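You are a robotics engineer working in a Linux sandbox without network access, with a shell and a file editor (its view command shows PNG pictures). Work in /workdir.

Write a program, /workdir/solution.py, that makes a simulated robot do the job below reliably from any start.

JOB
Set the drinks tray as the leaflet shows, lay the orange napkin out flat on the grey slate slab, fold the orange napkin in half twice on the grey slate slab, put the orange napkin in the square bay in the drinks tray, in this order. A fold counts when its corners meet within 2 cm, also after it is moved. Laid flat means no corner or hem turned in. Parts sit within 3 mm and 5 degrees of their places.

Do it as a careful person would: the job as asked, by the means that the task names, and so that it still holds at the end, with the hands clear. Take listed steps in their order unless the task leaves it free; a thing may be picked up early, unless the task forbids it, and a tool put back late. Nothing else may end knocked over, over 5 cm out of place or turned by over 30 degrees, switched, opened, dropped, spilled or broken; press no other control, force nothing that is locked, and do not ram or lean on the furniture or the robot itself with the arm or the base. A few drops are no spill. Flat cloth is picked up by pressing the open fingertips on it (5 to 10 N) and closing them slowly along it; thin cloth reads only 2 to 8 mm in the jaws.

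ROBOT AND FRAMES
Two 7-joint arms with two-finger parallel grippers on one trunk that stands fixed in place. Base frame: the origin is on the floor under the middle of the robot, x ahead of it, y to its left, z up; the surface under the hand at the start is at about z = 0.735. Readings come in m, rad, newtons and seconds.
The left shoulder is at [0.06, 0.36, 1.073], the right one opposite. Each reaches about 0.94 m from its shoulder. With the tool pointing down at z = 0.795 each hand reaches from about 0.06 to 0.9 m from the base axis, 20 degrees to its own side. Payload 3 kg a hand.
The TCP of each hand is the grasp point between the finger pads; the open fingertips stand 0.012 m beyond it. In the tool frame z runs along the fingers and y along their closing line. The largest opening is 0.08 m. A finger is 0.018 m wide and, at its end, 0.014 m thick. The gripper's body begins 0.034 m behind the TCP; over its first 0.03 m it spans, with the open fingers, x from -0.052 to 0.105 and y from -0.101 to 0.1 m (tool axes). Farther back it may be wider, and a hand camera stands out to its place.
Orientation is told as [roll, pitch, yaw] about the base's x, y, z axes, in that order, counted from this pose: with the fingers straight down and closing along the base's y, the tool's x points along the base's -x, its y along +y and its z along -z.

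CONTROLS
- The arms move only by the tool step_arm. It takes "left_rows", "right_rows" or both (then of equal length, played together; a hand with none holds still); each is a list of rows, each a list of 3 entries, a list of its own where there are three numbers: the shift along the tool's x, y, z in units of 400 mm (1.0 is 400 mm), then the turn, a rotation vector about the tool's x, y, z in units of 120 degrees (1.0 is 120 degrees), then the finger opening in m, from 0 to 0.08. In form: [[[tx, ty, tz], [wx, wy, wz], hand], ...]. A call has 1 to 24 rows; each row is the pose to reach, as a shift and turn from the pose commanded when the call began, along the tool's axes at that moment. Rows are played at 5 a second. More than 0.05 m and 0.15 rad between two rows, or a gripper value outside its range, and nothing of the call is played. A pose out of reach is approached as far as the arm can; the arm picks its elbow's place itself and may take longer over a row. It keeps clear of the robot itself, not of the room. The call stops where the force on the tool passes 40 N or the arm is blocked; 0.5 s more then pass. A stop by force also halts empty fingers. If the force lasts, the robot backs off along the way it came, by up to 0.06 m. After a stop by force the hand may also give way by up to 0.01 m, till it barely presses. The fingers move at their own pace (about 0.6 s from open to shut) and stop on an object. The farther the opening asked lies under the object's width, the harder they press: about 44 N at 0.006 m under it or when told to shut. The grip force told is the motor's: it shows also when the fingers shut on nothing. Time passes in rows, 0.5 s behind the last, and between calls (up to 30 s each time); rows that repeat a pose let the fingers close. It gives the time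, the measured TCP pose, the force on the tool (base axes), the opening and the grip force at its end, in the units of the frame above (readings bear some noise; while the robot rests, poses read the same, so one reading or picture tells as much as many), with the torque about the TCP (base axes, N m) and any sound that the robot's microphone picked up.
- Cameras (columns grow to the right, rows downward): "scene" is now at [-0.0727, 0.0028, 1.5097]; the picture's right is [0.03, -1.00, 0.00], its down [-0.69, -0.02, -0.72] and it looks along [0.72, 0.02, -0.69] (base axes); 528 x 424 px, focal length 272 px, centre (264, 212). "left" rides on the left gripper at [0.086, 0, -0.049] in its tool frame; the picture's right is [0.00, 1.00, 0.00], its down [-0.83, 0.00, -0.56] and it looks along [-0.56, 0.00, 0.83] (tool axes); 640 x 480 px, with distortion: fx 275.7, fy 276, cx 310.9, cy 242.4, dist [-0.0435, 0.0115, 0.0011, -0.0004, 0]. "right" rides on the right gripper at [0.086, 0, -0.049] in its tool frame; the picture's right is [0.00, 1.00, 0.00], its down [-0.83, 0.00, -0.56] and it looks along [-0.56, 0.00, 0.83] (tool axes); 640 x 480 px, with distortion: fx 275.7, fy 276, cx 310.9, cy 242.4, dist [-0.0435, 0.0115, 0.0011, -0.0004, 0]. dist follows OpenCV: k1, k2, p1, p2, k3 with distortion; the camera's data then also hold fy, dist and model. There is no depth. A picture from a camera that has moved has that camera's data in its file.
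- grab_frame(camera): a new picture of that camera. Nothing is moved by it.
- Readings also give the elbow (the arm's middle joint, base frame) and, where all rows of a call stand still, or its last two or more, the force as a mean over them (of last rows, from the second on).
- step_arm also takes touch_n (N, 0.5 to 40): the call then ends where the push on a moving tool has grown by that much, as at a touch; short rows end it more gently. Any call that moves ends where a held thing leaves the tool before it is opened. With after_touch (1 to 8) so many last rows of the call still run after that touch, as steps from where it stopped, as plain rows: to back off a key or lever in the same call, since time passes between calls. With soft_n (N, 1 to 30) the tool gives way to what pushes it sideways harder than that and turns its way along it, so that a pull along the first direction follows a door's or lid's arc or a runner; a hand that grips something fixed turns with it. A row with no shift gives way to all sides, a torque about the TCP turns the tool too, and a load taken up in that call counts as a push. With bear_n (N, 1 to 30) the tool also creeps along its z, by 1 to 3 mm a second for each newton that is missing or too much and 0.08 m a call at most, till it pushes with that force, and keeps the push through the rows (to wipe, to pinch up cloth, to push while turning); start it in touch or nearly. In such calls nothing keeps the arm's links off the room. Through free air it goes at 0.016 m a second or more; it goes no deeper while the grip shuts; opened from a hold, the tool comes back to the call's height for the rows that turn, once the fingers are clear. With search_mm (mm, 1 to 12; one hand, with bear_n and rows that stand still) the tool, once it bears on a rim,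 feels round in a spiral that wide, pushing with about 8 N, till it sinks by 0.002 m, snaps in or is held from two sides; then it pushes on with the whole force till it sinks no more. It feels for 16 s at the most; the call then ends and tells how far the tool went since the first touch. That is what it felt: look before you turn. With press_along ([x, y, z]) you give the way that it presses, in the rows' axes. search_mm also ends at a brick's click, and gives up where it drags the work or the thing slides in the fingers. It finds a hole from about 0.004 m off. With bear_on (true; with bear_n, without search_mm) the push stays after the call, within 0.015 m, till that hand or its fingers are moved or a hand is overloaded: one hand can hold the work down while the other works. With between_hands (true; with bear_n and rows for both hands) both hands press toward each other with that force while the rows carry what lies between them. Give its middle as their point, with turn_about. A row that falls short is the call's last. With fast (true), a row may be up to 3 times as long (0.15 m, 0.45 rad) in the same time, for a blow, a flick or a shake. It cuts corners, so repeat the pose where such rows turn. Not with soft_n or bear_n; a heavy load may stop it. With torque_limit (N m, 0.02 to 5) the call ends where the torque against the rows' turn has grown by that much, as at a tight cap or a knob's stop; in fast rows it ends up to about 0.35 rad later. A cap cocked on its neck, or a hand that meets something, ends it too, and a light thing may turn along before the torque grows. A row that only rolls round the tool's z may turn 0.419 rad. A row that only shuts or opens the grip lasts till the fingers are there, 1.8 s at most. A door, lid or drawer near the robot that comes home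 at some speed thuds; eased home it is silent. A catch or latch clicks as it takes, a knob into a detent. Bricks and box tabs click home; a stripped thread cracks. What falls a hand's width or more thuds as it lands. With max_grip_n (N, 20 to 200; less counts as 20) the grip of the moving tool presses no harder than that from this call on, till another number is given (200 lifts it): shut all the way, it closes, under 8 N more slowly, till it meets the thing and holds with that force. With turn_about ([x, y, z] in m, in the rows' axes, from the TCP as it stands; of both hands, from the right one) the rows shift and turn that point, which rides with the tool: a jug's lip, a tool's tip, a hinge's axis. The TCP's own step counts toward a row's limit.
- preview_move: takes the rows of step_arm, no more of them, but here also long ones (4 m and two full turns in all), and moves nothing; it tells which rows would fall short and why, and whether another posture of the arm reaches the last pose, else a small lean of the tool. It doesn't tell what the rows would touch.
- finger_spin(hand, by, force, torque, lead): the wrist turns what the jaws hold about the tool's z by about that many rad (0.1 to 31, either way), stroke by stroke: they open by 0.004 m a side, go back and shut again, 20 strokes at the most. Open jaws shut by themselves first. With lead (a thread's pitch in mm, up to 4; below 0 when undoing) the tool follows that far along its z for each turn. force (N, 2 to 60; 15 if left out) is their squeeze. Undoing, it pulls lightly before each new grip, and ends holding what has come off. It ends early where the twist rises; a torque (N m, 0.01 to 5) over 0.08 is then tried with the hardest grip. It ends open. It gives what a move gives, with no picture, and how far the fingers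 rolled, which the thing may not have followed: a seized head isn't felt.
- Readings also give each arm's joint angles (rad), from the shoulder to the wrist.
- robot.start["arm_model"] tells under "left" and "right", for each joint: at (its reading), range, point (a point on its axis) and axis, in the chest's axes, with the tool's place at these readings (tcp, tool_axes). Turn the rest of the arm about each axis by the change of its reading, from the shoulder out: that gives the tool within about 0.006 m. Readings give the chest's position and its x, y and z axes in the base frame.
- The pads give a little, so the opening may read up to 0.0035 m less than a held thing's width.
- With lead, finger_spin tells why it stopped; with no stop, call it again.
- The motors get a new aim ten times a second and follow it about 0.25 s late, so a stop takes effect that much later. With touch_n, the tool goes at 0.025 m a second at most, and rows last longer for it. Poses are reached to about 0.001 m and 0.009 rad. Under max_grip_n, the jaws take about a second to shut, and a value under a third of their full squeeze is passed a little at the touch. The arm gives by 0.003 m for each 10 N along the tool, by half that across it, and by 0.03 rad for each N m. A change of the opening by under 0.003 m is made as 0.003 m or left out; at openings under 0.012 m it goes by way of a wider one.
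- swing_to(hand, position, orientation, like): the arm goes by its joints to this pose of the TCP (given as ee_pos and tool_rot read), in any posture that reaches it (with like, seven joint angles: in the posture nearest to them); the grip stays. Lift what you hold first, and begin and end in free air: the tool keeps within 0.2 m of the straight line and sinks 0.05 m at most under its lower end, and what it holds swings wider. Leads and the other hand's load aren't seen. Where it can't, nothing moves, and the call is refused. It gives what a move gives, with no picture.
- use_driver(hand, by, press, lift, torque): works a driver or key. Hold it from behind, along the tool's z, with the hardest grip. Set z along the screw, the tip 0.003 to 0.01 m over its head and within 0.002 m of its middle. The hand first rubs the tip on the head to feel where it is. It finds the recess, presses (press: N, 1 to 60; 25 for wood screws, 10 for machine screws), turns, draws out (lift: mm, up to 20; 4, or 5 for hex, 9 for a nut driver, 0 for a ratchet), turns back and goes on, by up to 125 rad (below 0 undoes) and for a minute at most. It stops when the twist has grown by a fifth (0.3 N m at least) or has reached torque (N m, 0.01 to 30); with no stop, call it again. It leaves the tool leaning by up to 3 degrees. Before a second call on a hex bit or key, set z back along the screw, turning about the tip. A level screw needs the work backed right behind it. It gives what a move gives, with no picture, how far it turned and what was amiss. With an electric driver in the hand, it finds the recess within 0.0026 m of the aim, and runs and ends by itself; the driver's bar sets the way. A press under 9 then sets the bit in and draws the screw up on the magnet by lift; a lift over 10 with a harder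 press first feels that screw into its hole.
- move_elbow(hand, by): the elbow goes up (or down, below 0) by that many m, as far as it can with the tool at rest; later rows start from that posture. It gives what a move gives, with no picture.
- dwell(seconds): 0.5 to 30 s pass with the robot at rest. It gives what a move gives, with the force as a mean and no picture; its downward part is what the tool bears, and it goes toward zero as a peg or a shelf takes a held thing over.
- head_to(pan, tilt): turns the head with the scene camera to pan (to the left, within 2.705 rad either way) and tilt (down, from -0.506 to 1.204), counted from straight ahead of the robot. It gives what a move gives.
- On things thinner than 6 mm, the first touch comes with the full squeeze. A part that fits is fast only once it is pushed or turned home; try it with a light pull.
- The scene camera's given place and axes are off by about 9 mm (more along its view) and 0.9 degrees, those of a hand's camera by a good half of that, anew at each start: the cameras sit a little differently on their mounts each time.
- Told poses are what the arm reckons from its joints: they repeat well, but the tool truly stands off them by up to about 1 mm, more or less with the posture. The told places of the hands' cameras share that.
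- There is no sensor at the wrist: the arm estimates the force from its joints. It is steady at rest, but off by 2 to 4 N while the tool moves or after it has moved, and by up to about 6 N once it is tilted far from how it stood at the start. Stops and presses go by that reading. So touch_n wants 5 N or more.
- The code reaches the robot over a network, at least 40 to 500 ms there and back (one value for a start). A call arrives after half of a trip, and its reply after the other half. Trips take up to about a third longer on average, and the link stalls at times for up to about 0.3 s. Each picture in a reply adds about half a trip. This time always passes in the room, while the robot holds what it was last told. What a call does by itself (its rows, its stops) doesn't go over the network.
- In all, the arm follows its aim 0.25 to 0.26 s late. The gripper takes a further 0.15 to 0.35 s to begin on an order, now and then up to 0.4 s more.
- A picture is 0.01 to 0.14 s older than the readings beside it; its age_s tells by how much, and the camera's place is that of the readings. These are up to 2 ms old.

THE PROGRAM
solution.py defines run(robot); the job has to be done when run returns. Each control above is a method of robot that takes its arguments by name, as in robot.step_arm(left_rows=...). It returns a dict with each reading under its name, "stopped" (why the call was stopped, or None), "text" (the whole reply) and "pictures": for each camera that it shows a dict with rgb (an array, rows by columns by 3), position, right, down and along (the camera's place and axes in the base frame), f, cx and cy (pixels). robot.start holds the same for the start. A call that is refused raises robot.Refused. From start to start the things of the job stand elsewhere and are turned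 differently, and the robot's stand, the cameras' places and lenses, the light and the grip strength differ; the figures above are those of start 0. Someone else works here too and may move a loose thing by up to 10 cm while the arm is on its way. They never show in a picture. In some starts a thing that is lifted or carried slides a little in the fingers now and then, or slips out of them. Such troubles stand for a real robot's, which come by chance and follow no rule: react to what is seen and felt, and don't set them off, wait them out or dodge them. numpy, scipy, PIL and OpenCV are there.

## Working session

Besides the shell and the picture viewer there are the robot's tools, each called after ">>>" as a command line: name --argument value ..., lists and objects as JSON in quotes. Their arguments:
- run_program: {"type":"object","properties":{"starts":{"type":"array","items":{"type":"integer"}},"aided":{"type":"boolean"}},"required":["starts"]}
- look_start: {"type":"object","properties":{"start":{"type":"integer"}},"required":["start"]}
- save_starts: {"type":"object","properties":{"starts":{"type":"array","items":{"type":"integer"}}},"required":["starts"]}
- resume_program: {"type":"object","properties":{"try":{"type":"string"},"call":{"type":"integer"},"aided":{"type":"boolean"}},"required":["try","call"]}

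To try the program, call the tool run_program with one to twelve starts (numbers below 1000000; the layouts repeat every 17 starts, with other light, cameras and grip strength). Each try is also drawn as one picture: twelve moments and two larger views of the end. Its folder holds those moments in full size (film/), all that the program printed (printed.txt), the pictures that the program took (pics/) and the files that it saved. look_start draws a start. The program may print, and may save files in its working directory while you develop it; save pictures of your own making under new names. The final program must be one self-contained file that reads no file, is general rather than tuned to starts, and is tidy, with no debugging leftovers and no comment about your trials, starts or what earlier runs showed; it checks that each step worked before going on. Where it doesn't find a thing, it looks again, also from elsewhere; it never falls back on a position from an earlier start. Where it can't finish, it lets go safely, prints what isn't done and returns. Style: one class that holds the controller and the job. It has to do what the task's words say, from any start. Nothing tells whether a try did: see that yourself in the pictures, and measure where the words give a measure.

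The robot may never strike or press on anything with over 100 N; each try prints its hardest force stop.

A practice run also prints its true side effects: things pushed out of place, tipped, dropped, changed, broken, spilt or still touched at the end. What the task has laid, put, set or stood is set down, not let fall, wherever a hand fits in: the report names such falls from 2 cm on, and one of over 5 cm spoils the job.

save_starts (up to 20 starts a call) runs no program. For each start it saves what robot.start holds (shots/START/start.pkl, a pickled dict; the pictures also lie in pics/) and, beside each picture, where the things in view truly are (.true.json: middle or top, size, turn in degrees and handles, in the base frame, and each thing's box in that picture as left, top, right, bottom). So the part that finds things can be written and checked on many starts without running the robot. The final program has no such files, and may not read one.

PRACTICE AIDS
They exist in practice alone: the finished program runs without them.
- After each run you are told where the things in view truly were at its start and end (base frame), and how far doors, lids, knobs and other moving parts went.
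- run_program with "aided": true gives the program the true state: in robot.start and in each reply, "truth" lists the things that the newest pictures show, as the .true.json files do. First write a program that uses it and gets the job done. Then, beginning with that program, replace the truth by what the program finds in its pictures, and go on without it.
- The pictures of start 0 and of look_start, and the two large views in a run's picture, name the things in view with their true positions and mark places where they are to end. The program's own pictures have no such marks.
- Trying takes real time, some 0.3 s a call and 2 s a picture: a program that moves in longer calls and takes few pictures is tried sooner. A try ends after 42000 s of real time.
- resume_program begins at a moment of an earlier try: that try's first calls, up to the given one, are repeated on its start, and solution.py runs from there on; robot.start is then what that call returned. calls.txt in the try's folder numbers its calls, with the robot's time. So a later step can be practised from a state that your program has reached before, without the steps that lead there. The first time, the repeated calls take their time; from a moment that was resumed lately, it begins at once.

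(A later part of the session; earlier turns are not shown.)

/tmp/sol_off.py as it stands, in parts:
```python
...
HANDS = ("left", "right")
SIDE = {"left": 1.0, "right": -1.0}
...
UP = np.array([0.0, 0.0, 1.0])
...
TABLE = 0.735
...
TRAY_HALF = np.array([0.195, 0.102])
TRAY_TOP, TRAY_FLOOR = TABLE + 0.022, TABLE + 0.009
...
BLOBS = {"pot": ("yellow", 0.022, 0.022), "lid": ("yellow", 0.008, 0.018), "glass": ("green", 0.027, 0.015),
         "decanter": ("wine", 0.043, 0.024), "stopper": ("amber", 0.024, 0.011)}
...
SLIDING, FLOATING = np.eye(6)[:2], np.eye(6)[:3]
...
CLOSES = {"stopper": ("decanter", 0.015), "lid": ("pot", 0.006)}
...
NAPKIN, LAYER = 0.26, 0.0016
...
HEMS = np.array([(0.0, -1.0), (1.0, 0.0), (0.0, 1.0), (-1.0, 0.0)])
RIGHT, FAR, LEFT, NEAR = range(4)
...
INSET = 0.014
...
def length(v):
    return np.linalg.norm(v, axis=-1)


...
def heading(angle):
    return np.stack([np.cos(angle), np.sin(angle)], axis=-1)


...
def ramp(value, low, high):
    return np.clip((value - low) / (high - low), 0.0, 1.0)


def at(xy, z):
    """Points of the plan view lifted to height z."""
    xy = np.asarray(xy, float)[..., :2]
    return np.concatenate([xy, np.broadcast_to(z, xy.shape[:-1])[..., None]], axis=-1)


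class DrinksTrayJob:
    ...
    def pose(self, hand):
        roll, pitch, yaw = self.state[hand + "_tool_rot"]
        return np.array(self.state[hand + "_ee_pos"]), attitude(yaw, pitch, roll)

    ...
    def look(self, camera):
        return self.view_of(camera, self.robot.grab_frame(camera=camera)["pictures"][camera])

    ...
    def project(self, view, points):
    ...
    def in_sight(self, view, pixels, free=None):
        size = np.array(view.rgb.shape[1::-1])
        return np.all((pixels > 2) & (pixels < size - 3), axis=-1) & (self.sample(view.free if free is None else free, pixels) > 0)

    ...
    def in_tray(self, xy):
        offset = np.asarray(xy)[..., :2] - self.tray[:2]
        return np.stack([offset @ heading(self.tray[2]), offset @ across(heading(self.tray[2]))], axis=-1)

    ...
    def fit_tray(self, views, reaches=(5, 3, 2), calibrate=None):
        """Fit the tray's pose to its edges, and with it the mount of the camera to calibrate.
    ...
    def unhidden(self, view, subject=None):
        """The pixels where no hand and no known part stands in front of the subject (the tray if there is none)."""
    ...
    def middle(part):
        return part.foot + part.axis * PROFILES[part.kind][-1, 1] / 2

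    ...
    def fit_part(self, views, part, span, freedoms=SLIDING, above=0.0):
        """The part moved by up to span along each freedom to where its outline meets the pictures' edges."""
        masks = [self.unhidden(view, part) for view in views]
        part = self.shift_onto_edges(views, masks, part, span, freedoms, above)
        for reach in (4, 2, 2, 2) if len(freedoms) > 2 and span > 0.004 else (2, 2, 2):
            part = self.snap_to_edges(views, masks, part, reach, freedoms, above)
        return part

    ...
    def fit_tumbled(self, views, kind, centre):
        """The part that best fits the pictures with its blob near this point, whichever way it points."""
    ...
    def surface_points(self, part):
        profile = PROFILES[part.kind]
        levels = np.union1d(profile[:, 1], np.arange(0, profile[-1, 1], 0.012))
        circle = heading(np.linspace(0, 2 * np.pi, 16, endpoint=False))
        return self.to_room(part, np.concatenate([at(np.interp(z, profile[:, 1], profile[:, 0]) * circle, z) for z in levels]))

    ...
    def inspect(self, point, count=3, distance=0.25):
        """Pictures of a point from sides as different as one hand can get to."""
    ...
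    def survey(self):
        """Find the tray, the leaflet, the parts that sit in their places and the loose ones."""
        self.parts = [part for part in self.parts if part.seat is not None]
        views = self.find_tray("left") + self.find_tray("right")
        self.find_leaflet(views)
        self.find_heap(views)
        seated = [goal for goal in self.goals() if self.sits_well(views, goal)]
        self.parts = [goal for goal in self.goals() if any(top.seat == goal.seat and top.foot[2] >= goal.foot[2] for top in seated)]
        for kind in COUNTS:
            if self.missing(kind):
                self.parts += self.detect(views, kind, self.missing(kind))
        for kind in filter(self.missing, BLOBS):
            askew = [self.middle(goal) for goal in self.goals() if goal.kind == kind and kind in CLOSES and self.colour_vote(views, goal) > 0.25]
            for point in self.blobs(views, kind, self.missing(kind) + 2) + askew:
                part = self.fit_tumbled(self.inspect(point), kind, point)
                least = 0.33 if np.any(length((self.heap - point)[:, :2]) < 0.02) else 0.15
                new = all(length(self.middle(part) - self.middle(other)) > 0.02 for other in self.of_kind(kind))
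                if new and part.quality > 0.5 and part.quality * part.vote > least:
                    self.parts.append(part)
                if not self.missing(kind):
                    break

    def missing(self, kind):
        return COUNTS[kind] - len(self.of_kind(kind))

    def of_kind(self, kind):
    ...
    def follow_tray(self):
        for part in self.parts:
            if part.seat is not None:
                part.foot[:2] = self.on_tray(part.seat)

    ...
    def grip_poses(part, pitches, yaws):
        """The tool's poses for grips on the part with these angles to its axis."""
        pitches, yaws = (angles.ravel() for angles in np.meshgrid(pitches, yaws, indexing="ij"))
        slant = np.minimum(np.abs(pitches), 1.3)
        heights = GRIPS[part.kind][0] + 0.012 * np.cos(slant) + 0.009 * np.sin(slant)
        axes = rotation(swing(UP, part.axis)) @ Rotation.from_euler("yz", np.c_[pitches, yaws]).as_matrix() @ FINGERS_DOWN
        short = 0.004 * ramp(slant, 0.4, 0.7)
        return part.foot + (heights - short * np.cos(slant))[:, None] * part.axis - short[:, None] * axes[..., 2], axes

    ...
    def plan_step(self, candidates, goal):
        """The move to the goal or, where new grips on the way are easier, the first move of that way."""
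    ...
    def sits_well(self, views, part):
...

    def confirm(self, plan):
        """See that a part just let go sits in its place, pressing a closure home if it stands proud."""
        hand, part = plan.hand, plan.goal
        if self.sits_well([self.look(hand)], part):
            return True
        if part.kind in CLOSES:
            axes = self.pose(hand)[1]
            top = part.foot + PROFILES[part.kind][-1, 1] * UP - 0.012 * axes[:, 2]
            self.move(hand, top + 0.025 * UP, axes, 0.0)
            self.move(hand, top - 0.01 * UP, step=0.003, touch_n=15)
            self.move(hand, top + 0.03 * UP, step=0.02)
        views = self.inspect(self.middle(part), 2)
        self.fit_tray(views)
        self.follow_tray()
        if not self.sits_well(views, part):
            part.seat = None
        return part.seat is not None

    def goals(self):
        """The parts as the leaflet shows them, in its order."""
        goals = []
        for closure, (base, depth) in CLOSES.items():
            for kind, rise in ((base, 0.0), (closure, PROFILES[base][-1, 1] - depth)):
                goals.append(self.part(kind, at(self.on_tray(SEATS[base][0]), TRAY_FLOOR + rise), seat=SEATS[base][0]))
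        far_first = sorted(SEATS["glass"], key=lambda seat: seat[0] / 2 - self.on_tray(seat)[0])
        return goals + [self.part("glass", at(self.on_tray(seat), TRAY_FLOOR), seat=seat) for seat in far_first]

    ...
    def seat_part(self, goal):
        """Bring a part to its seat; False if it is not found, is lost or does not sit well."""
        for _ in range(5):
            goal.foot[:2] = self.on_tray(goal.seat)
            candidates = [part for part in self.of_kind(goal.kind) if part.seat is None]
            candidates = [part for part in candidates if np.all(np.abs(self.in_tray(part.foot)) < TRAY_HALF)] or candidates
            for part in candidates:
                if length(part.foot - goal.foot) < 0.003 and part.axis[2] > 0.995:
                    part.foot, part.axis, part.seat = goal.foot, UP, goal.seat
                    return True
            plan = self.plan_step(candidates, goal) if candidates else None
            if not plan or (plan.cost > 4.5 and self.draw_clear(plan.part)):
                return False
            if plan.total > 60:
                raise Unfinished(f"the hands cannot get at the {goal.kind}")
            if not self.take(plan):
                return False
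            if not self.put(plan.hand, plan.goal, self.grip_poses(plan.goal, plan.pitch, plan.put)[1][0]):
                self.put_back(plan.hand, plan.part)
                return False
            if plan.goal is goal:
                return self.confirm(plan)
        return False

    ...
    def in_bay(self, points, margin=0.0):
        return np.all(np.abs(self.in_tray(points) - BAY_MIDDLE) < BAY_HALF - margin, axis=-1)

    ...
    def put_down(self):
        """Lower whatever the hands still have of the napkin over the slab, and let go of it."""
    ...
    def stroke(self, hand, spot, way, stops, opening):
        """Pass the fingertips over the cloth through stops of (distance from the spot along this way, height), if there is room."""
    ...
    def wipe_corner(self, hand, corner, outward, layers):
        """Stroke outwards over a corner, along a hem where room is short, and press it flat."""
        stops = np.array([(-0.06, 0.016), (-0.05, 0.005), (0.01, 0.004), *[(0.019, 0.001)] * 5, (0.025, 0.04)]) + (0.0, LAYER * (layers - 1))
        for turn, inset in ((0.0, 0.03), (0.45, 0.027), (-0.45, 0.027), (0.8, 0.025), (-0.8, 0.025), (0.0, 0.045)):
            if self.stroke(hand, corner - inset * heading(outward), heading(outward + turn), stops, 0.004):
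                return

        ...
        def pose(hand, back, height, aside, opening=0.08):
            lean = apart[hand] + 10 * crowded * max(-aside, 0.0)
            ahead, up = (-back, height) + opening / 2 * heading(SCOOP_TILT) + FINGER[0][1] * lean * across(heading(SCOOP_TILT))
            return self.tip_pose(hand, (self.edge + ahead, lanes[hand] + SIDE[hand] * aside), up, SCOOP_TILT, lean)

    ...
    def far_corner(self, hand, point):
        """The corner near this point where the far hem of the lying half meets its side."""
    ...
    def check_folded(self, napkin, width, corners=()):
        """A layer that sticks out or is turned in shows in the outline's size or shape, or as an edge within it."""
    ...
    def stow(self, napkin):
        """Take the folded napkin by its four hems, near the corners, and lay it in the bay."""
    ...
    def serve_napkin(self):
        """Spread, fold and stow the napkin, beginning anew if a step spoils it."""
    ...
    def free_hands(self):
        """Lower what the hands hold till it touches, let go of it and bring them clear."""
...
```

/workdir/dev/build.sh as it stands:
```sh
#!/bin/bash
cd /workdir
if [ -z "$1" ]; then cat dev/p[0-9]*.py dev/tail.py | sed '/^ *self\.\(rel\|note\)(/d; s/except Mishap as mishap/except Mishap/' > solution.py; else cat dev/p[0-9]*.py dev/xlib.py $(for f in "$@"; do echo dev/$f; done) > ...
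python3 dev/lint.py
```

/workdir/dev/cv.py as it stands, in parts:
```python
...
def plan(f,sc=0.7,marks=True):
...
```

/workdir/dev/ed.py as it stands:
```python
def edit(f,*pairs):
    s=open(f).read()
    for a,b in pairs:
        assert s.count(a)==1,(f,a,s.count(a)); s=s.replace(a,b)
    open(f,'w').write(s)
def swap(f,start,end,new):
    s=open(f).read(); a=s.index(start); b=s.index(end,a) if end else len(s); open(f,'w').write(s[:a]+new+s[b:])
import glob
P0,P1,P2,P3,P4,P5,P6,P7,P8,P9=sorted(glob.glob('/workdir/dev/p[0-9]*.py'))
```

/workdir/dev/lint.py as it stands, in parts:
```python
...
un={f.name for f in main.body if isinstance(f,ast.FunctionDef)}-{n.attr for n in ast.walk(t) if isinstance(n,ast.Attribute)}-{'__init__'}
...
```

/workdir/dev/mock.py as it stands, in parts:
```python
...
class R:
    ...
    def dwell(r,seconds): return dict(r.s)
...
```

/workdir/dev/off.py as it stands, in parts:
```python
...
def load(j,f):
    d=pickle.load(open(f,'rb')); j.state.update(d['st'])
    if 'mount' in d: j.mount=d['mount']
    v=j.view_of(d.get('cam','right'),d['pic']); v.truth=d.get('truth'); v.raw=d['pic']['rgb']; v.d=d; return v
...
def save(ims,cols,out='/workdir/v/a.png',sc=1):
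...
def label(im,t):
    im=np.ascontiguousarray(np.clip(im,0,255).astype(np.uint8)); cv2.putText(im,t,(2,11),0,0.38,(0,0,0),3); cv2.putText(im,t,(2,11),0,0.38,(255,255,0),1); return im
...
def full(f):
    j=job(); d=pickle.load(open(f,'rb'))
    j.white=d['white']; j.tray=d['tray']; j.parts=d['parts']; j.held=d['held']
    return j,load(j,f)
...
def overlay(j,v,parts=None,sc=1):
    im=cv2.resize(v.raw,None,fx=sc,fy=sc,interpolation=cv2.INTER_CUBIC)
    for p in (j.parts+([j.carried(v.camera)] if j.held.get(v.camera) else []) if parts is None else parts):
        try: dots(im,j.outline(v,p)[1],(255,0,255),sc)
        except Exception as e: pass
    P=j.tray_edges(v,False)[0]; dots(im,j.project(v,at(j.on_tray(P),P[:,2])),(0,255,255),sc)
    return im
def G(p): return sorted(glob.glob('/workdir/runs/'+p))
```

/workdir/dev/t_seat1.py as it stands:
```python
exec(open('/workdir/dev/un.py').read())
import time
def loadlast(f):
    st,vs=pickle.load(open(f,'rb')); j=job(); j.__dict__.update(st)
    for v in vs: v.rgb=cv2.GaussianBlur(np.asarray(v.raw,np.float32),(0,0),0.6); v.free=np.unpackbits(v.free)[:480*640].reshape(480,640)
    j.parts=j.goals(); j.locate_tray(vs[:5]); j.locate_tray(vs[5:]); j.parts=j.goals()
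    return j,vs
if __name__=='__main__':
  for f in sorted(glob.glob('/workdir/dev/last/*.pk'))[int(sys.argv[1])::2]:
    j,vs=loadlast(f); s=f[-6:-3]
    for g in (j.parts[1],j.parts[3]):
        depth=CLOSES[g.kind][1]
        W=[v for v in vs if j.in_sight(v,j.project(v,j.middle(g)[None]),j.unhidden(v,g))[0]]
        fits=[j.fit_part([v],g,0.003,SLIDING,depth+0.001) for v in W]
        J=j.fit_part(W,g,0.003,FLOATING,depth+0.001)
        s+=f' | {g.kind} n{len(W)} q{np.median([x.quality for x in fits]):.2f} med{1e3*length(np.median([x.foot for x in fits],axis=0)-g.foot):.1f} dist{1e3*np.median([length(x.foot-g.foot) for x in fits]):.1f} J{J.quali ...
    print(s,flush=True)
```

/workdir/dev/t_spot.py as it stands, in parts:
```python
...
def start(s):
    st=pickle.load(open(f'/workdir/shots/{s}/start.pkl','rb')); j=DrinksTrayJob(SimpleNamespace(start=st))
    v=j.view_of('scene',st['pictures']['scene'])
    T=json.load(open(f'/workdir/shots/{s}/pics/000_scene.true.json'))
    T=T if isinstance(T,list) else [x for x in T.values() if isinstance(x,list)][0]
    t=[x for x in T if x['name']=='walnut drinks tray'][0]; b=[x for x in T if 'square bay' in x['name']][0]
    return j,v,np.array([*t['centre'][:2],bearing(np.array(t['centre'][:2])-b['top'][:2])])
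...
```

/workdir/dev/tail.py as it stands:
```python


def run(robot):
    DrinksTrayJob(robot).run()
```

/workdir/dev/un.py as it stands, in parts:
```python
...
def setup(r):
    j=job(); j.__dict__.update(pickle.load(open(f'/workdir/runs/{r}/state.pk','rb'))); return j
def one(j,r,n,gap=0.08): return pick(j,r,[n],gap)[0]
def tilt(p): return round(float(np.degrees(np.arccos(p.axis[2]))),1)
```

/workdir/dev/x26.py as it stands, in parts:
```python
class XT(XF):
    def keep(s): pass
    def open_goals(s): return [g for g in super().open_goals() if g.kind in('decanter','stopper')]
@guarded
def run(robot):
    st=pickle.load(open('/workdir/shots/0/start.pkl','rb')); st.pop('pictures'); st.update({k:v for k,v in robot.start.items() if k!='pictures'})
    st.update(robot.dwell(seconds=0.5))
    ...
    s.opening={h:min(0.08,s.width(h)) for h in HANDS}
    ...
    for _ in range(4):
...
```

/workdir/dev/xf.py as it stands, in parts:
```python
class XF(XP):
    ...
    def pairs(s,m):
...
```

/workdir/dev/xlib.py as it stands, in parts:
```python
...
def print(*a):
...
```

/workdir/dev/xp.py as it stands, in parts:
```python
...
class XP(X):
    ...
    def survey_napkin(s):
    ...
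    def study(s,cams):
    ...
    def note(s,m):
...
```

```bash
cd /workdir && cat > dev/t_rest.py <<'E'
exec(open('/workdir/dev/off.py').read())
import time
j,v=full(G('064_start208/023sv.pkl')[0]); st=pickle.load(open('/workdir/runs/063_start208/state.pk','rb')); j.leaflet=st['leaflet']; j.heap=st['heap']
base=[p for p in j.parts if p.kind!='stopper']; goal=j.goals()[1]
def rest(xy,tilt,head):
    a=at(np.sin(tilt)*heading(head),np.cos(tilt)); p=j.part('stopper',np.zeros(3),a)
    floor=TRAY_FLOOR if j.in_bay(np.array(xy)) else TRAY_TOP if np.all(np.abs(j.in_tray(np.array(xy)))<TRAY_HALF) else TABLE
    p.foot=at(np.array(xy)-0.024*a[:2],floor-j.surface_points(p)[:,2].min()); return p
def chain(p):
    s=''
    for _ in range(5):
        j.parts=base+[p]; pl=j.plan_step([p],goal); s+=f' {pl.hand[0]}{np.degrees(pl.pitch):.0f}/{pl.cost:.1f}'
        if pl.total>60: return s+' X'
        if pl.goal is goal: return s+' ok'
        p=pl.goal
    return s+' long'
cases=[((0.904,-0.2212),134,157),((0.8,0.0),132,0),((0.8,0.0),180,0),((0.8,0.0),90,90),((0.68,-0.15),132,200),((0.68,-0.15),180,0),((0.68,-0.15),68,30),((0.75,-0.2),132,90)]
for xy,t,h in cases[int(sys.argv[1])::2]:
    t0=time.time(); print(xy,t,h,chain(rest(xy,np.radians(t),np.radians(h))),round(time.time()-t0),flush=True)
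E
(python3 dev/t_rest.py 0 > /tmp/a1.txt 2>&1 & python3 dev/t_rest.py 1 > /tmp/a2.txt 2>&1; wait); cat /tmp/a1.txt /tmp/a2.txt | cut -c1-200
cat > /tmp/e1.py <<'E'
exec(open('/workdir/dev/ed.py').read())
edit(P6,("""+ 0.012 * np.cos(slant) + 0.009 * np.sin(slant)
""","""+ 0.012 * np.cos(slant) + 0.009 * np.sin(slant) - 0.01 * ramp(np.abs(pitches), 1.75, 2.3)
"""),
("""            for part in candidates:
                if length(part.foot - goal.foot) < 0.003 and part.axis[2] > 0.995:
                    part.foot, part.axis, part.seat = goal.foot, UP, goal.seat
                    return True
""",""),
("""                if not self.missing(kind):
                    break
""","""                if not self.missing(kind):
                    break
        for goal, part in itertools.product(self.open_goals(), self.parts):
            if part.kind == goal.kind and length((part.foot - goal.foot) * (1, 1, 0.6)) < 0.0033 and part.axis[2] > 0.992:
                part.foot, part.axis, part.seat = goal.foot, UP, goal.seat
"""))
swap(P6,"    def confirm(","    def goals(",'''    def confirm(self, plan):
        """See that a part just let go sits in its place."""
        part = plan.goal
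        if self.sits_well([self.look(plan.hand)], part):
            return True
        views = self.inspect(self.middle(part), 2)
        self.fit_tray(views)
        self.follow_tray()
        if not self.sits_well(views, part):
            part.seat = None
        return part.seat is not None

''')
E
python3 /tmp/e1.py; echo after
(python3 dev/t_rest.py 0 > /tmp/a1.txt 2>&1 & python3 dev/t_rest.py 1 > /tmp/a2.txt 2>&1; wait); cat /tmp/a1.txt /tmp/a2.txt | cut -c1-200
```

```text
(0.904, -0.2212) 134 157  l-140/inf X 4
(0.8, 0.0) 180 0  l-140/inf X 4
(0.68, -0.15) 132 200  l123/4.9 l-72/5.1 ok 8
(0.68, -0.15) 68 30  r-40/4.4 ok 4
(0.8, 0.0) 132 0  l-140/inf X 4
(0.8, 0.0) 90 90  l70/5.2 ok 4
(0.68, -0.15) 180 0  l-140/inf X 4
(0.75, -0.2) 132 90  r120/4.9 l-72/5.1 ok 9
after
(0.904, -0.2212) 134 157  r-105/21.2 r-72/4.8 ok 9
(0.8, 0.0) 180 0  l-140/inf X 4
(0.68, -0.15) 132 200  l118/3.2 l-72/5.1 ok 9
(0.68, -0.15) 68 30  r-40/4.4 ok 4
(0.8, 0.0) 132 0  l135/8.4 r98/1.4 r-70/4.4 ok 13
(0.8, 0.0) 90 90  l70/5.2 ok 4
(0.68, -0.15) 180 0  l-140/inf X 4
(0.75, -0.2) 132 90  r120/4.2 l-72/5.1 ok 8
```

```bash
cd /workdir && sed -i 's/,180,0)/,178,0)/g; s/^for xy,t,h in cases\[.*$/for xy,t,h in [c for c in cases if c[1]==178][int(sys.argv[1])::2]:/' dev/t_rest.py; (python3 dev/t_rest.py 0 > /tmp/a1.txt 2>&1 & python3 dev/t_rest.py 1 > /tmp/a2.txt 2>&1; wait); cat /tmp/a1.txt /tmp/a2.txt | cut -c1-200; dev/build.sh xp.py xf.py x26.py; tail -2 runs/064_start208/calls.txt; head -2 runs/064_start208/calls.txt
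```

```text
(0.8, 0.0) 178 0  r-125/25.7 r-72/4.8 ok 9
(0.68, -0.15) 178 0  r-123/18.1 r-72/4.8 ok 10
UNUSED {'run'}
136 305.3 s step_arm
137 305.5 s grab_frame
1 5.2 s step_arm
2 7.0 s swing_to
```

>>> resume_program --try "063_start208" --call 79 --aided true

```text
start 208: the program ran to its end; ended at 443 s after 110 calls; force stops 0; side effects: none; picture: runs/065_start208/film.png
truly, at the start (base frame, m): walnut drinks tray middle [0.787, -0.091, 0.746], turned -95.0 degrees; walnut wine decanter middle [0.877, -0.354, 0.799], turned -11.0 degrees; amber glass stopper middle [0.614, -0.13, 0.753], turned 113.0 degrees; green liqueur glass middle [0.559, 0.097, 0.762], turned -105.0 degrees; green liqueur glass middle [0.621, 0.028, 0.762], turned 128.0 degrees; green liqueur glass middle [0.628, -0.059, 0.762], turned 58.0 degrees; green liqueur glass middle [0.547, -0.119, 0.762], turned 57.0 degrees; green liqueur glass middle [0.622, -0.281, 0.762], turned 0.0 degrees; green liqueur glass middle [0.628, -0.203, 0.762], turned -123.0 degrees; yellow olive pot middle [0.668, -0.357, 0.759], turned -78.0 degrees; yellow pot lid middle [0.577, -0.367, 0.75], turned 25.0 degrees; orange napkin middle [0.728, 0.286, 0.75], its own corners [[0.766, 0.341, 0.736], [0.786, 0.238, 0.736], [0.677, 0.166, 0.736], [0.679, 0.39, 0.737]], 40% lying open; grey slate slab top [0.72, 0.313, 0.735], turned 0.0 degrees; square bay in the drinks tray top [0.795, 0.003, 0.743], turned -95.0 degrees; green roof middle [0.645, 0.597, 0.759], turned -90.0 degrees; wooden stopper ring middle [0.738, -0.342, 0.743], turned -90.0 degrees
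truly, at the end (base frame, m): walnut drinks tray middle [0.787, -0.091, 0.746], turned -95.0 degrees; walnut wine decanter middle [0.83, -0.131, 0.807], turned -24.0 degrees; amber glass stopper middle [0.831, -0.131, 0.876], turned 49.0 degrees; green liqueur glass middle [0.559, 0.097, 0.762], turned -105.0 degrees; green liqueur glass middle [0.621, 0.028, 0.762], turned 128.0 degrees; green liqueur glass middle [0.628, -0.059, 0.762], turned 58.0 degrees; green liqueur glass middle [0.547, -0.119, 0.762], turned 57.0 degrees; green liqueur glass middle [0.622, -0.281, 0.762], turned 0.0 degrees; green liqueur glass middle [0.628, -0.203, 0.762], turned -123.0 degrees; yellow olive pot middle [0.668, -0.357, 0.759], turned -78.0 degrees; yellow pot lid middle [0.577, -0.367, 0.75], turned 25.0 degrees; orange napkin middle [0.728, 0.286, 0.75], its own corners [[0.766, 0.341, 0.736], [0.786, 0.238, 0.736], [0.677, 0.166, 0.736], [0.679, 0.39, 0.737]], 40% lying open; grey slate slab top [0.72, 0.313, 0.735], turned 0.0 degrees; square bay in the drinks tray top [0.795, 0.003, 0.743], turned -95.0 degrees; small round cheese middle [0.58, 0.742, 0.756], turned 120.0 degrees; green roof middle [0.645, 0.597, 0.759], turned -90.0 degrees
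```

```bash
cd /workdir && grep -v "^   tray\|^SWING\|^   fit" runs/065_start208/log.txt | cut -c1-230 | head -60; cat > /tmp/t.py <<'E'
exec(open('/workdir/dev/off.py').read())
ims=[]
for f in G('065_start208/*stopper.pkl')+G('065_start208/*end.pkl'):
    j,v=full(f); ims.append(label(overlay(j,v,None,1)[120:480,140:500],os.path.basename(f)))
save(ims[:18],6,sc=0.8)
E
python3 /tmp/t.py
```

```text
SITS 1 stopper False [-5.2  5.3 -5.3]
SITS 3 stopper True [-5.2  5.3 -5.3]
CONFIRM True
SITS 14 stopper False None
TUMBLED 17 stopper [0.64   0.2439 0.749 ] [ 0.6193 -0.7742  0.1306] q 0.30 v 0.36 [-204.6  379.  -136.3] tilt 82 73 5
TUMBLED 20 stopper [0.739  0.3009 0.76  ] [-0.5543 -0.1457 -0.8195] q 0.54 v 0.30 None tilt 145 None 5
TUMBLED 23 stopper [0.697  0.3159 0.749 ] [-0.6403 -0.7481 -0.1739] q 0.25 v 0.65 None tilt 100 None 5
TUMBLED 26 stopper [ 0.8299 -0.1296  0.8757] [-0.7457  0.5709  0.3434] q 0.92 v 0.80 [0.1 1.3 0.1] tilt 70 73 5
SURVEY 313.0 [ 0.7869 -0.0901 -1.6495] dec(0.83,-0.13)0.00 pot(0.67,-0.36)0.69 lid(0.58,-0.37)0.67 gla(0.56,0.10)0.78 gla(0.55,-0.12)0.77 gla(0.62,-0.28)0.76 gla(0.63,-0.06)0.76 gla(0.63,-0.20)0.74 gla(0.62,0.03)0.71 rin(0.74,-0.3
PLAN stopper right cost 4.9 [ 55. -38. 142.] [ 0.849  -0.1444  0.8747] [ 0.8299 -0.1296  0.857 ]  313.0
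 take True 333.3 164.4 [0.8265, -0.1269, 0.8898] [0.018, -0.264, -0.644] [-0.2, -0.1, 0.5] 0.0288 25.7  []
SLID 30 stopper [ 6.5501 -1.5246 -1.9377] [1.  1.5 0.9]
  !right [ 1.  -0.2 11.7] 347.2 183.0 [0.8281, -0.1285, 0.8947] [0.098, 0.9, 2.567] [0.2, -0.4, 1.3] 0.0288 24.7 stopped in row 7 (right hand): the force on the tool changed by as muc []
  !right [-1.7 -3.5 -4.6] 364.4 209.2 [0.8264, -0.132, 0.8901] [0.087, 0.911, 2.562] [1.6, 0.8, 10.7] 0.0288 25.9  []
SLID 31 stopper [-0.0778 -0.     -0.7879] [0.5 1.3 0.2]
 put True [-1.5  1.5 -0.3] 367.9 214.2 [0.826, -0.1333, 0.9246] [0.101, 0.899, 2.569] [-0.6, -1.1, 1.9] 0.0368 0.1  []
SURVEY 427.1 [ 0.7867 -0.0903 -1.6497] dec(0.83,-0.13)0.00 sto(0.83,-0.13)0.00 pot(0.67,-0.36)0.70 lid(0.58,-0.37)0.69 gla(0.55,-0.12)0.78 gla(0.63,-0.06)0.77 gla(0.56,0.10)0.77 gla(0.62,-0.28)0.76 gla(0.63,-0.20)0.73 gla(0.62,0.0
END
```

View /workdir/v/a.png

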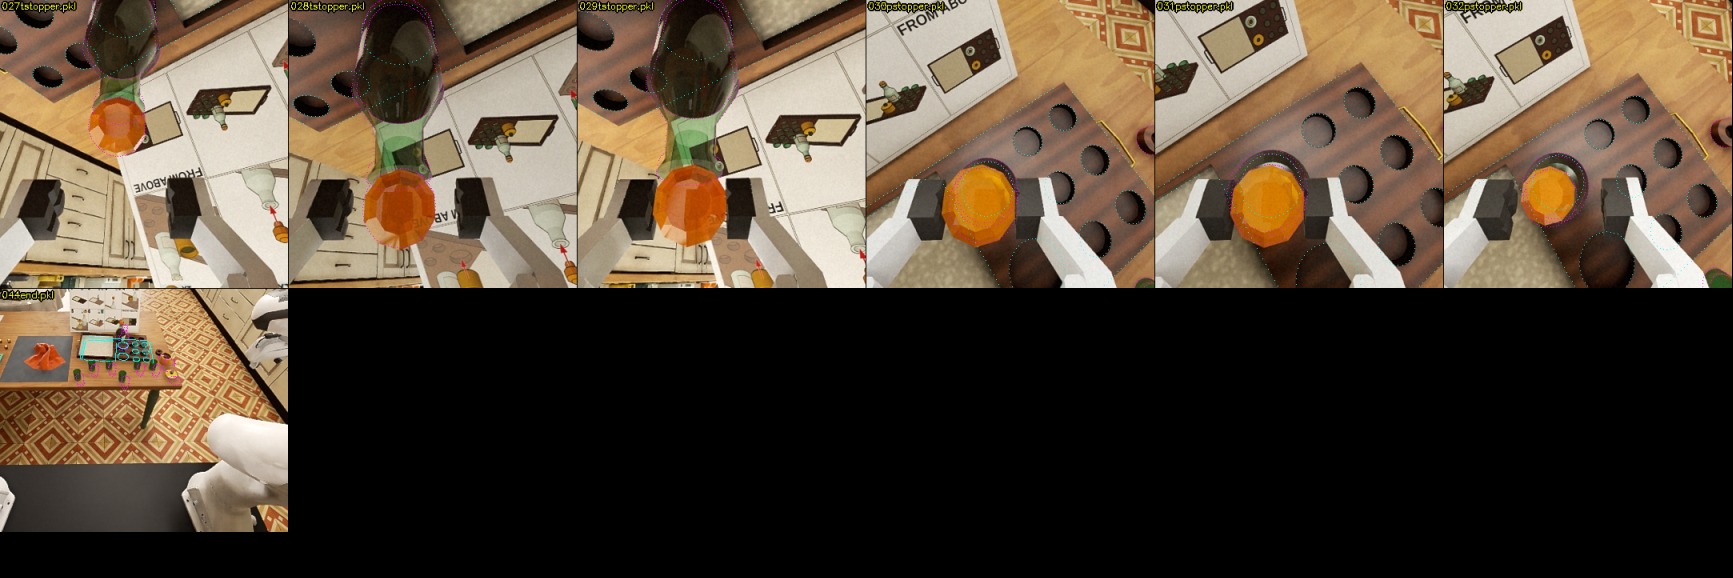

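```bash
cd /workdir && cat > dev/t_seat2.py <<'E'
exec(open('/workdir/dev/t_seat1.py').read().split("if __name__")[0])
def test(j,vs,g,s):
    t0=time.time(); depth=CLOSES[g.kind][1]
    W=[v for v in vs if j.in_sight(v,j.project(v,j.middle(g)[None]),j.unhidden(v,g))[0]]
    T=j.fit_tumbled(W,g.kind,g.foot+BLOBS[g.kind][1]*UP); J=j.fit_part(W,g,0.003,FLOATING,depth+0.001)
    print(s,g.kind,len(W),f'J{J.quality:.2f} T{T.quality:.2f} tilt {tilt(T)}',(1e3*(T.foot-g.foot)).round(1),round(time.time()-t0),flush=True)
if sys.argv[1]=='0':
    for ns in (['002','003'],[f'{k:03d}sv' for k in range(4,15)],[f'{k:03d}sv' for k in range(33,44)]):
        j=full(G(f'065_start208/{ns[-1]}.pkl')[0])[0]; vs=[load(j,G(f'065_start208/{n}.pkl')[0]) for n in ns]; j.parts=j.goals()[:2]; test(j,vs,j.parts[1],'065 '+ns[0])
for f in sorted(glob.glob('/workdir/dev/last/*.pk'))[int(sys.argv[1])::2]:
    j,vs=loadlast(f); test(j,vs,j.parts[1],f[-6:-3])
E
(python3 dev/t_seat2.py 0 > /tmp/a1.txt 2>&1 & python3 dev/t_seat2.py 1 > /tmp/a2.txt 2>&1; wait); sort /tmp/a1.txt /tmp/a2.txt | cut -c1-200
```

```text
065 002 stopper 2 J0.72 T0.87 tilt 67.8 [ 19.4 -14.5  17.6] 5
065 004sv stopper 7 J0.64 T0.84 tilt 72.4 [ 19.9 -14.1  19.1] 18
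065 033sv stopper 7 J0.88 T0.86 tilt 3.5 [ 0.3 -0.   0.7] 16
190 stopper 4 J0.91 T0.90 tilt 2.9 [ 2.2 -1.  -0.5] 10
191 stopper 7 J0.84 T0.85 tilt 0.6 [-0.8 -0.3 -0.5] 16
192 stopper 7 J0.92 T0.91 tilt 1.8 [ 1.2 -0.3 -0.4] 16
193 stopper 7 J0.77 T0.76 tilt 2.6 [ 2.6  1.5 -1.2] 17
194 stopper 7 J0.90 T0.89 tilt 1.1 [ 1.6  2.7 -1.7] 14
195 stopper 5 J0.82 T0.82 tilt 2.0 [ 2.7 -0.3 -1.8] 12
196 stopper 6 J0.91 T0.91 tilt 1.7 [ 1.8  1.7 -0.8] 15
197 stopper 5 J0.93 T0.94 tilt 2.0 [ 2.4  0.9 -1.1] 11
198 stopper 7 J0.88 T0.88 tilt 1.2 [1.5 0.2 0.2] 16
201 stopper 7 J0.89 T0.85 tilt 2.8 [ 2.  -0.5 -1. ] 14
202 stopper 6 J0.80 T0.78 tilt 0.1 [ 0.7 -0.1 -0.5] 14
203 stopper 7 J0.68 T0.76 tilt 2.5 [ 0.2 -1.3 -0. ] 15
204 stopper 7 J0.87 T0.86 tilt 1.7 [ 0.8  1.3 -0.5] 16
205 stopper 7 J0.90 T0.88 tilt 0.8 [ 0.1 -0.3  0.2] 15
206 stopper 8 J0.83 T0.85 tilt 2.1 [ 1.  -1.2  0.2] 19
207 stopper 5 J0.89 T0.88 tilt 1.0 [ 1.2 -0.4 -0. ] 12
208 stopper 7 J0.64 T0.78 tilt 79.0 [ 19.1 -16.5  21.9] 13
209 stopper 6 J0.81 T0.82 tilt 0.6 [ 1.7  1.  -0.5] 15
210 stopper 7 J0.80 T0.79 tilt 1.5 [1.5 1.6 1.4] 12
211 stopper 5 J0.81 T0.84 tilt 2.8 [ 2.3 -0.4 -0.4] 11
212 stopper 6 J0.86 T0.88 tilt 0.3 [ 1.6 -1.4 -0.7] 10
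213 stopper 7 J0.88 T0.91 tilt 4.7 [-1.4 -0.7  0.2] 17
```

```bash
cd /workdir && grep -n "def sits_well" -A 22 dev/p6_tray.py && grep -n "def survey" -A 26 dev/p6_tray.py && grep -n "smooth\b" dev/p7_clothvision.py dev/p9_fold.py
```

```text
358:    def sits_well(self, views, part):
359-        depth = CLOSES[part.kind][1] if part.kind in CLOSES else TRAY_TOP - TRAY_FLOOR
360-        views = [view for view in views if self.in_sight(view, self.project(view, self.middle(part)[None]), self.unhidden(view, part))[0]]
361-        if not views or self.colour_vote(views, part) < 0.25:
362-            return False
363-        fits = [self.fit_part([view], part, 0.003, SLIDING, depth + 0.001) for view in views]
364-        clear = np.median([fit.quality for fit in fits]) > (0.75 if part.kind in CLOSES else 0.55)
365-        return clear and length(np.median([fit.foot for fit in fits], axis=0) - part.foot) < 0.0036
366-
367-    def confirm(self, plan):
368-        """See that a part just let go sits in its place."""
369-        part = plan.goal
370-        if self.sits_well([self.look(plan.hand)], part):
371-            return True
372-        views = self.inspect(self.middle(part), 2)
373-        self.fit_tray(views)
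374-        self.follow_tray()
375-        if not self.sits_well(views, part):
376-            part.seat = None
377-        return part.seat is not None
378-
379-    def goals(self):
380-        """The parts as the leaflet shows them, in its order."""
55:    def survey(self):
56-        """Find the tray, the leaflet, the parts that sit in their places and the loose ones."""
57-        self.parts = [part for part in self.parts if part.seat is not None]
58-        views = self.find_tray("left") + self.find_tray("right")
59-        self.find_leaflet(views)
60-        self.find_heap(views)
61-        seated = [goal for goal in self.goals() if self.sits_well(views, goal)]
62-        self.parts = [goal for goal in self.goals() if any(top.seat == goal.seat and top.foot[2] >= goal.foot[2] for top in seated)]
63-        for kind in COUNTS:
64-            if self.missing(kind):
65-                self.parts += self.detect(views, kind, self.missing(kind))
66-        for kind in filter(self.missing, BLOBS):
67-            askew = [self.middle(goal) for goal in self.goals() if goal.kind == kind and kind in CLOSES and self.colour_vote(views, goal) > 0.25]
68-            for point in self.blobs(views, kind, self.missing(kind) + 2) + askew:
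69-                part = self.fit_tumbled(self.inspect(point), kind, point)
70-                least = 0.33 if np.any(length((self.heap - point)[:, :2]) < 0.02) else 0.15
71-                new = all(length(self.middle(part) - self.middle(other)) > 0.02 for other in self.of_kind(kind))
72-                if new and part.quality > 0.5 and part.quality * part.vote > least:
73-                    self.parts.append(part)
74-                if not self.missing(kind):
75-                    break
76-        for goal, part in itertools.product(self.open_goals(), self.parts):
77-            if part.kind == goal.kind and length((part.foot - goal.foot) * (1, 1, 0.6)) < 0.0033 and part.axis[2] > 0.992:
78-                part.foot, part.axis, part.seat = goal.foot, UP, goal.seat
79-
80-    def missing(self, kind):
81-        return COUNTS[kind] - len(self.of_kind(kind))
dev/p7_clothvision.py:67:        napkin.smooth = np.sum(contrast > 0.048) < 150
dev/p9_fold.py:150:        if not napkin.smooth:
```

```bash
cd /workdir && cat > /tmp/e1.py <<'E'
exec(open('/workdir/dev/ed.py').read())
edit(P6,("""        clear = np.median([fit.quality for fit in fits]) > (0.75 if part.kind in CLOSES else 0.55)
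        return clear and length(np.median([fit.foot for fit in fits], axis=0) - part.foot) < 0.0036
""","""        if np.median([fit.quality for fit in fits]) < 0.55 or length(np.median([fit.foot for fit in fits], axis=0) - part.foot) > 0.0036:
            return False
        # The stopper's head looks much the same when it lies across the decanter's mouth.
        return part.kind != "stopper" or len(views) < 2 or self.fit_tumbled(views, part.kind, part.foot + BLOBS[part.kind][1] * UP).axis[2] > 0.95
"""))
E
python3 /tmp/e1.py
cat > /tmp/t.py <<'E'
exec(open('/workdir/dev/un.py').read())
r='063_start205'; j=setup(r); far=j.slab[0,0]+0.008+NAPKIN/2; out={}
for h,n in (('left',503),('right',504)):
    v=one(j,r,n,0.003); j.look=lambda hand:v
    out[h]=j.far_corner(h,np.array([far,j.pose(h)[0][1]+SIDE[h]*INSET])); print(h,j.pose(h)[0],out[h])
pickle.dump(out,open('/workdir/dev/g205.pk','wb'))
E
python3 /tmp/t.py
cat > dev/x27.py <<'E'
class XT(XF):
    def keep(s): pass
    def find_slab(s): pass
@guarded
def run(robot):
    st=pickle.load(open('/workdir/shots/1/start.pkl','rb')); st.pop('pictures'); st.update({k:v for k,v in robot.start.items() if k!='pictures'})
    st.update(robot.dwell(seconds=0.5))
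    s=XT(SimpleNamespace(start=st)); s.robot=robot; s.__dict__.update(pickle.load(open('/workdir/runs/063_start205/state.pk','rb')))
    s.opening={h:0.02 for h in HANDS}; s.steps_done=2; goals=pickle.load(open('/workdir/dev/g205.pk','rb'))
    s.study(['left','right','scene']); s.pairs('backed off')
    stops = (-0.045, 0.016), (-0.022, 0.014), *[(-0.005, 0.002 + LAYER * 4)] * 2, (0.0, 0.04)
    s.stroke("left", (goals["left"] + goals["right"]) / 2, HEMS[FAR], stops, 0.07); s.study(['left']); s.pairs('stroked')
    s.wipe_corner("left", goals['left'], 0.6, 4); s.study(['left']); s.pairs('wiped')
    try: n=s.check_folded(s.survey_napkin(),NAPKIN/2,(2,)); s.steps_done=3; s.stow(n)
    except Mishap as m:
        s.note(m); s.put_down(); s.serve_napkin()
    s.free_hands(); print('END')
E
dev/build.sh xp.py xf.py x27.py
```

```text
left [0.5536 0.2831 0.8487] [0.6573 0.3171]
right [0.5561 0.1792 0.8493] [0.6593 0.1861]
UNUSED {'run'}
```

>>> resume_program --try "063_start205" --call 455 --aided true

```text
start 205: the program ran to its end; ended at 2410 s after 512 calls; force stops 0; side effects: none; picture: runs/066_start205/film.png
truly, at the start (base frame, m): walnut drinks tray middle [0.784, -0.059, 0.746], turned -89.0 degrees; walnut wine decanter middle [0.973, -0.33, 0.799], turned -107.0 degrees; amber glass stopper middle [0.834, -0.371, 0.754], turned -84.0 degrees; green liqueur glass middle [0.594, 0.109, 0.762], turned 97.0 degrees; green liqueur glass middle [0.589, 0.049, 0.762], turned -99.0 degrees; green liqueur glass middle [0.61, -0.146, 0.762], turned -162.0 degrees; green liqueur glass middle [0.573, -0.317, 0.762], turned 8.0 degrees; green liqueur glass middle [0.806, -0.31, 0.762], turned 171.0 degrees; green liqueur glass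 middle [0.562, -0.227, 0.762], turned -165.0 degrees; yellow olive pot middle [0.56, -0.058, 0.759], turned 144.0 degrees; yellow pot lid middle [0.657, -0.32, 0.75], turned -22.0 degrees; orange napkin middle [0.666, 0.261, 0.752], its own corners [[0.658, 0.32, 0.736], [0.726, 0.219, 0.736], [0.704, 0.271, 0.776], [0.581, 0.305, 0.735]], 28% lying open; square bay in the drinks tray top [0.782, 0.036, 0.743], turned -89.0 degrees
truly, at the end (base frame, m): walnut drinks tray middle [0.784, -0.059, 0.746], turned -89.0 degrees; walnut wine decanter middle [0.831, -0.094, 0.807], turned -115.0 degrees; amber glass stopper middle [0.831, -0.093, 0.875], turned 164.0 degrees; green liqueur glass middle [0.785, -0.165, 0.77], turned 75.0 degrees; green liqueur glass middle [0.786, -0.221, 0.77], turned -129.0 degrees; green liqueur glass middle [0.85, -0.22, 0.77], turned -169.0 degrees; green liqueur glass middle [0.721, -0.166, 0.77], turned -44.0 degrees; green liqueur glass middle [0.849, -0.164, 0.77], turned 171.0 degrees; green liqueur glass middle [0.722, -0.222, 0.77], turned -172.0 degrees; yellow olive pot middle [0.734, -0.095, 0.767], turned 106.0 degrees; yellow pot lid middle [0.734, -0.095, 0.799], turned 10.0 degrees; orange napkin middle [0.776, 0.031, 0.747], its own corners [[0.709, -0.03, 0.751], [0.708, -0.023, 0.749], [0.706, -0.029, 0.744], [0.722, -0.033, 0.748]], 27% lying open; grey slate slab top [0.72, 0.313, 0.735], turned 0.0 degrees; square bay in the drinks tray top [0.782, 0.036, 0.743], turned -89.0 degrees; small round cheese middle [0.58, 0.742, 0.756], turned 120.0 degrees; green roof middle [0.645, 0.597, 0.759], turned -90.0 degrees
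```

```bash
cd /workdir && grep -v "^   tray\|^SWING\|^   fit\|^SHOT\|^  !\|^pinch\|^REL" runs/066_start205/log.txt | cut -c1-170 | head -120
```

```text
C backed off [[683, 280, 4], [682, 288, 1], [648, 320, 14], [656, 318, 15]] top 25 open 0.27 gaps [ 8  9 42 48 48 54]
C stroked [[684, 281, 4], [683, 288, 1], [657, 320, 14], [663, 319, 14]] top 20 open 0.27 gaps [ 6  8 39 43 45 48]
C wiped [[684, 281, 3], [683, 288, 1], [660, 321, 13], [665, 319, 14]] top 20 open 0.27 gaps [ 5  7 38 42 44 48]
NAP 0.29 [1 1 0 1] [116 157 118 131]
C 6 [[684, 281, 3], [683, 288, 1], [660, 321, 13], [665, 319, 14]] top 20 open 0.27 gaps [ 5  7 38 42 44 48]
NOTE [-0.0142  0.0268 -0.0122] 0.0219 [np.float64(0.0365)]
MISHAP the napkin's corners do not meet ['check_folded'] 1068.0
NAP 0.29 [1 1 0 1] [116 156 117 133]
DO open_out 7 1079.3
OUT t 278~2
SPAN 0.298
L0.56
OUT c 202~11
DO lay_out 11 1169.2
SPAN 0.227
H0.89
L0.73
NAP 0.73 [1 1 1 1] [189 261 183 254]
DO draw_hem 14 1212.6
NAP 1.02 [1 1 1 1] [251 261 262 262]
DO turn_over_edge 15 1229.1
NAP 0.80 [1 1 1 1] [190 250 227 258]
DO draw_hem 16 1251.2
NAP 1.02 [1 1 1 1] [265 254 265 260]
DO fold 17 1267.4
DO draw_hem 17 1267.4
NAP 0.94 [1 1 1 1] [243 253 244 256]
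C 18 [[758, 161, 1], [493, 166, 3], [495, 421, 12], [758, 414, 1]] top 13 open 0.95 gaps [253 255 263 265 363 370]
NOTE [0.4906 0.4929] 0.509999999999999
MISHAP the hem is doubled over in the jaws ['f', 'fold'] 1332.7
NAP 0.93 [1 1 1 1] [236 253 243 262]
DO draw_hem 20 1364.5
NAP 1.03 [1 1 1 1] [263 255 266 265]
DO turn_over_edge 21 1379.6
NAP 0.79 [1 1 1 1] [175 263 231 258]
DO draw_hem 22 1401.8
NAP 1.03 [1 1 1 1] [265 262 254 265]
DO fold 23 1418.1
DO draw_hem 23 1418.1
NAP 0.94 [1 1 1 1] [241 263 237 262]
C 24 [[750, 441, 1], [754, 178, 8], [491, 168, 1], [507, 431, -14]] top 8 open 0.95 gaps [244 263 263 264 354 376]
NOTE [0.4903 0.4967] 0.509999999999999
MISHAP the hem is doubled over in the jaws ['f', 'fold'] 1484.8
NAP 0.93 [1 1 1 1] [236 265 234 262]
DO draw_hem 26 1515.8
NAP 1.04 [1 1 1 1] [267 264 258 264]
DO turn_over_edge 27 1531.0
NAP 0.79 [0 1 1 0] [151 267 251 258]
DO draw_hem 28 1553.7
NAP 1.02 [1 1 1 1] [266 267 264 244]
DO draw_hem 29 1570.7
NAP 1.05 [1 1 1 1] [267 266 263 258]
DO fold 30 1588.7
DO draw_hem 30 1588.7
NAP 0.97 [1 1 1 1] [244 265 244 258]
C 31 [[493, 427, -1], [757, 424, 8], [756, 163, 9], [493, 166, -6]] top 9 open 0.98 gaps [261 261 263 264 369 373]
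NOTE [0.49   0.4953] 0.509999999999999
NAP 0.54 [1 0 1 1] [131 255 130 268]
C 36 [[682, 426, 6], [685, 418, 5], [672, 158, 11], [683, 175, 12]] top 22 open 0.5 gaps [  9  20 243 251 260 268]
NOTE [ 0.0015 -0.0055  0.0002] 0.0165 [np.float64(0.0216), np.float64(0.0038)]
MISHAP the napkin's corners do not meet ['f', 'fold', 'check_folded'] 1726.9
NAP 0.54 [1 1 1 1] [131 256 128 270]
DO open_out 37 1738.2
OUT t 277~3
SPAN 0.317
L0.49
OUT c 195~14
DO lay_out 41 1859.0
SPAN 0.232
H0.91
L0.68
NAP 0.68 [1 0 1 1] [161 245 195 246]
DO draw_hem 44 1902.5
NAP 1.00 [1 0 1 0] [250 259 254 255]
DO wipe_corners 45 1920.1
NAP 1.01 [1 1 1 1] [260 256 263 253]
DO turn_over_edge 46 1949.5
NAP 0.78 [1 1 1 1] [188 259 213 262]
DO draw_hem 47 1971.6
NAP 1.02 [1 1 1 1] [259 258 258 262]
DO fold 48 1988.0
DO draw_hem 48 1988.0
NAP 0.93 [1 1 1 1] [239 260 234 262]
C 49 [[491, 427, -3], [501, 164, -9], [753, 156, 2], [742, 414, 13]] top 13 open 0.95 gaps [252 252 258 263 348 377]
NOTE [0.4941 0.4897] 0.509999999999999
NAP 0.53 [1 1 1 1] [130 269 134 271]
C 54 [[682, 424, 5], [677, 160, 10], [686, 154, 1], [679, 414, 4]] top 13 open 0.51 gaps [ 10  14 254 260 264 270]
NOTE [0.0001 0.0086 0.0038] 0.0039 [np.float64(0.0038), np.float64(0.0019)]
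DO turn_napkin 54 2123.8
NAP 0.53 [1 1 1 1] [267 127 269 132]
C 55 [[558, 387, 5], [820, 367, 9], [829, 373, 1], [568, 385, 4]] top 12 open 0.5 gaps [ 10  13 253 261 263 271]
NAP 0.53 [1 1 1 1] [270 129 266 133]
C 56 [[556, 296, 5], [817, 292, 9], [825, 299, 1], [566, 294, 4]] top 12 open 0.5 gaps [ 10  13 251 259 261 269]
DO fold 56 2163.9
DO draw_hem 56 2163.9
NAP 0.48 [1 1 1 1] [244 130 247 127]
C 57 [[491, 300, 5], [755, 293, 9], [763, 299, 1], [500, 298, 4]] top 12 open 0.5 gaps [  9  13 255 263 264 272]
NOTE [0.4877 0.4946] 0.509999999999999
NAP 0.28 [1 1 1 1] [130 131 134 132]
C 62 [[681, 311, 7], [682, 304, 5], [684, 310, 1], [669, 309, 5]] top 20 open 0.26 gaps [ 7  7  7 12 14 16]
NOTE [-0.0004  0.0007  0.0042] 0.0039 [np.float64(0.0039)]
DO stow 62 2283.3
DO turn_napkin 63 2286.8
NAP 0.27 [1 1 1 1] [131 133 133 134]
C 64 [[564, 254, 8], [563, 262, 6], [560, 256, 1], [576, 254, 5]] top 20 open 0.26 gaps [ 8  8  8 12 15 17]
DO draw_hem 64 2308.8
NAP 0.23 [1 1 1 1] [109 134 111 132]
C 65 [[492, 252, 5], [492, 260, 3], [489, 253, -3], [505, 252, 4]] top 20 open 0.27 gaps [ 8  9 10 13 15 17]
NOTE [0.4911 0.4917] 0.509999999999999
NAP 0.27 [1 1 1 1] [128 133 129 128]
C bay [[709, -30, 16], [708, -23, 14], [706, -29, 9], [722, -32, 13]] top 29 open 0.27 gaps [ 7  8  8 13 17 17]
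NOTE [-0.0025  0.003  -0.0011] 0.0043 []
NAP 0.27 [1 1 1 1] [129 133 130 125]
C bay [[709, -30, 16], [708, -23, 14], [706, -29, 9], [722, -33, 13]] top 29 open 0.27 gaps [ 7  8  8 14 17 17]
NOTE [-0.0009  0.003   0.0001] 0.0046 []
END
```

```bash
cd /workdir && cat > /tmp/t.py <<'E'
exec(open('/workdir/dev/off.py').read())
ims=[]
for f in G('066_start205/0*.pkl')[:6]:
    d=pickle.load(open(f,'rb')); ims.append(label(d['pic']['rgb'],os.path.basename(f)))
save(ims,3,sc=0.8)
E
python3 /tmp/t.py
```

```text
(no output)
```

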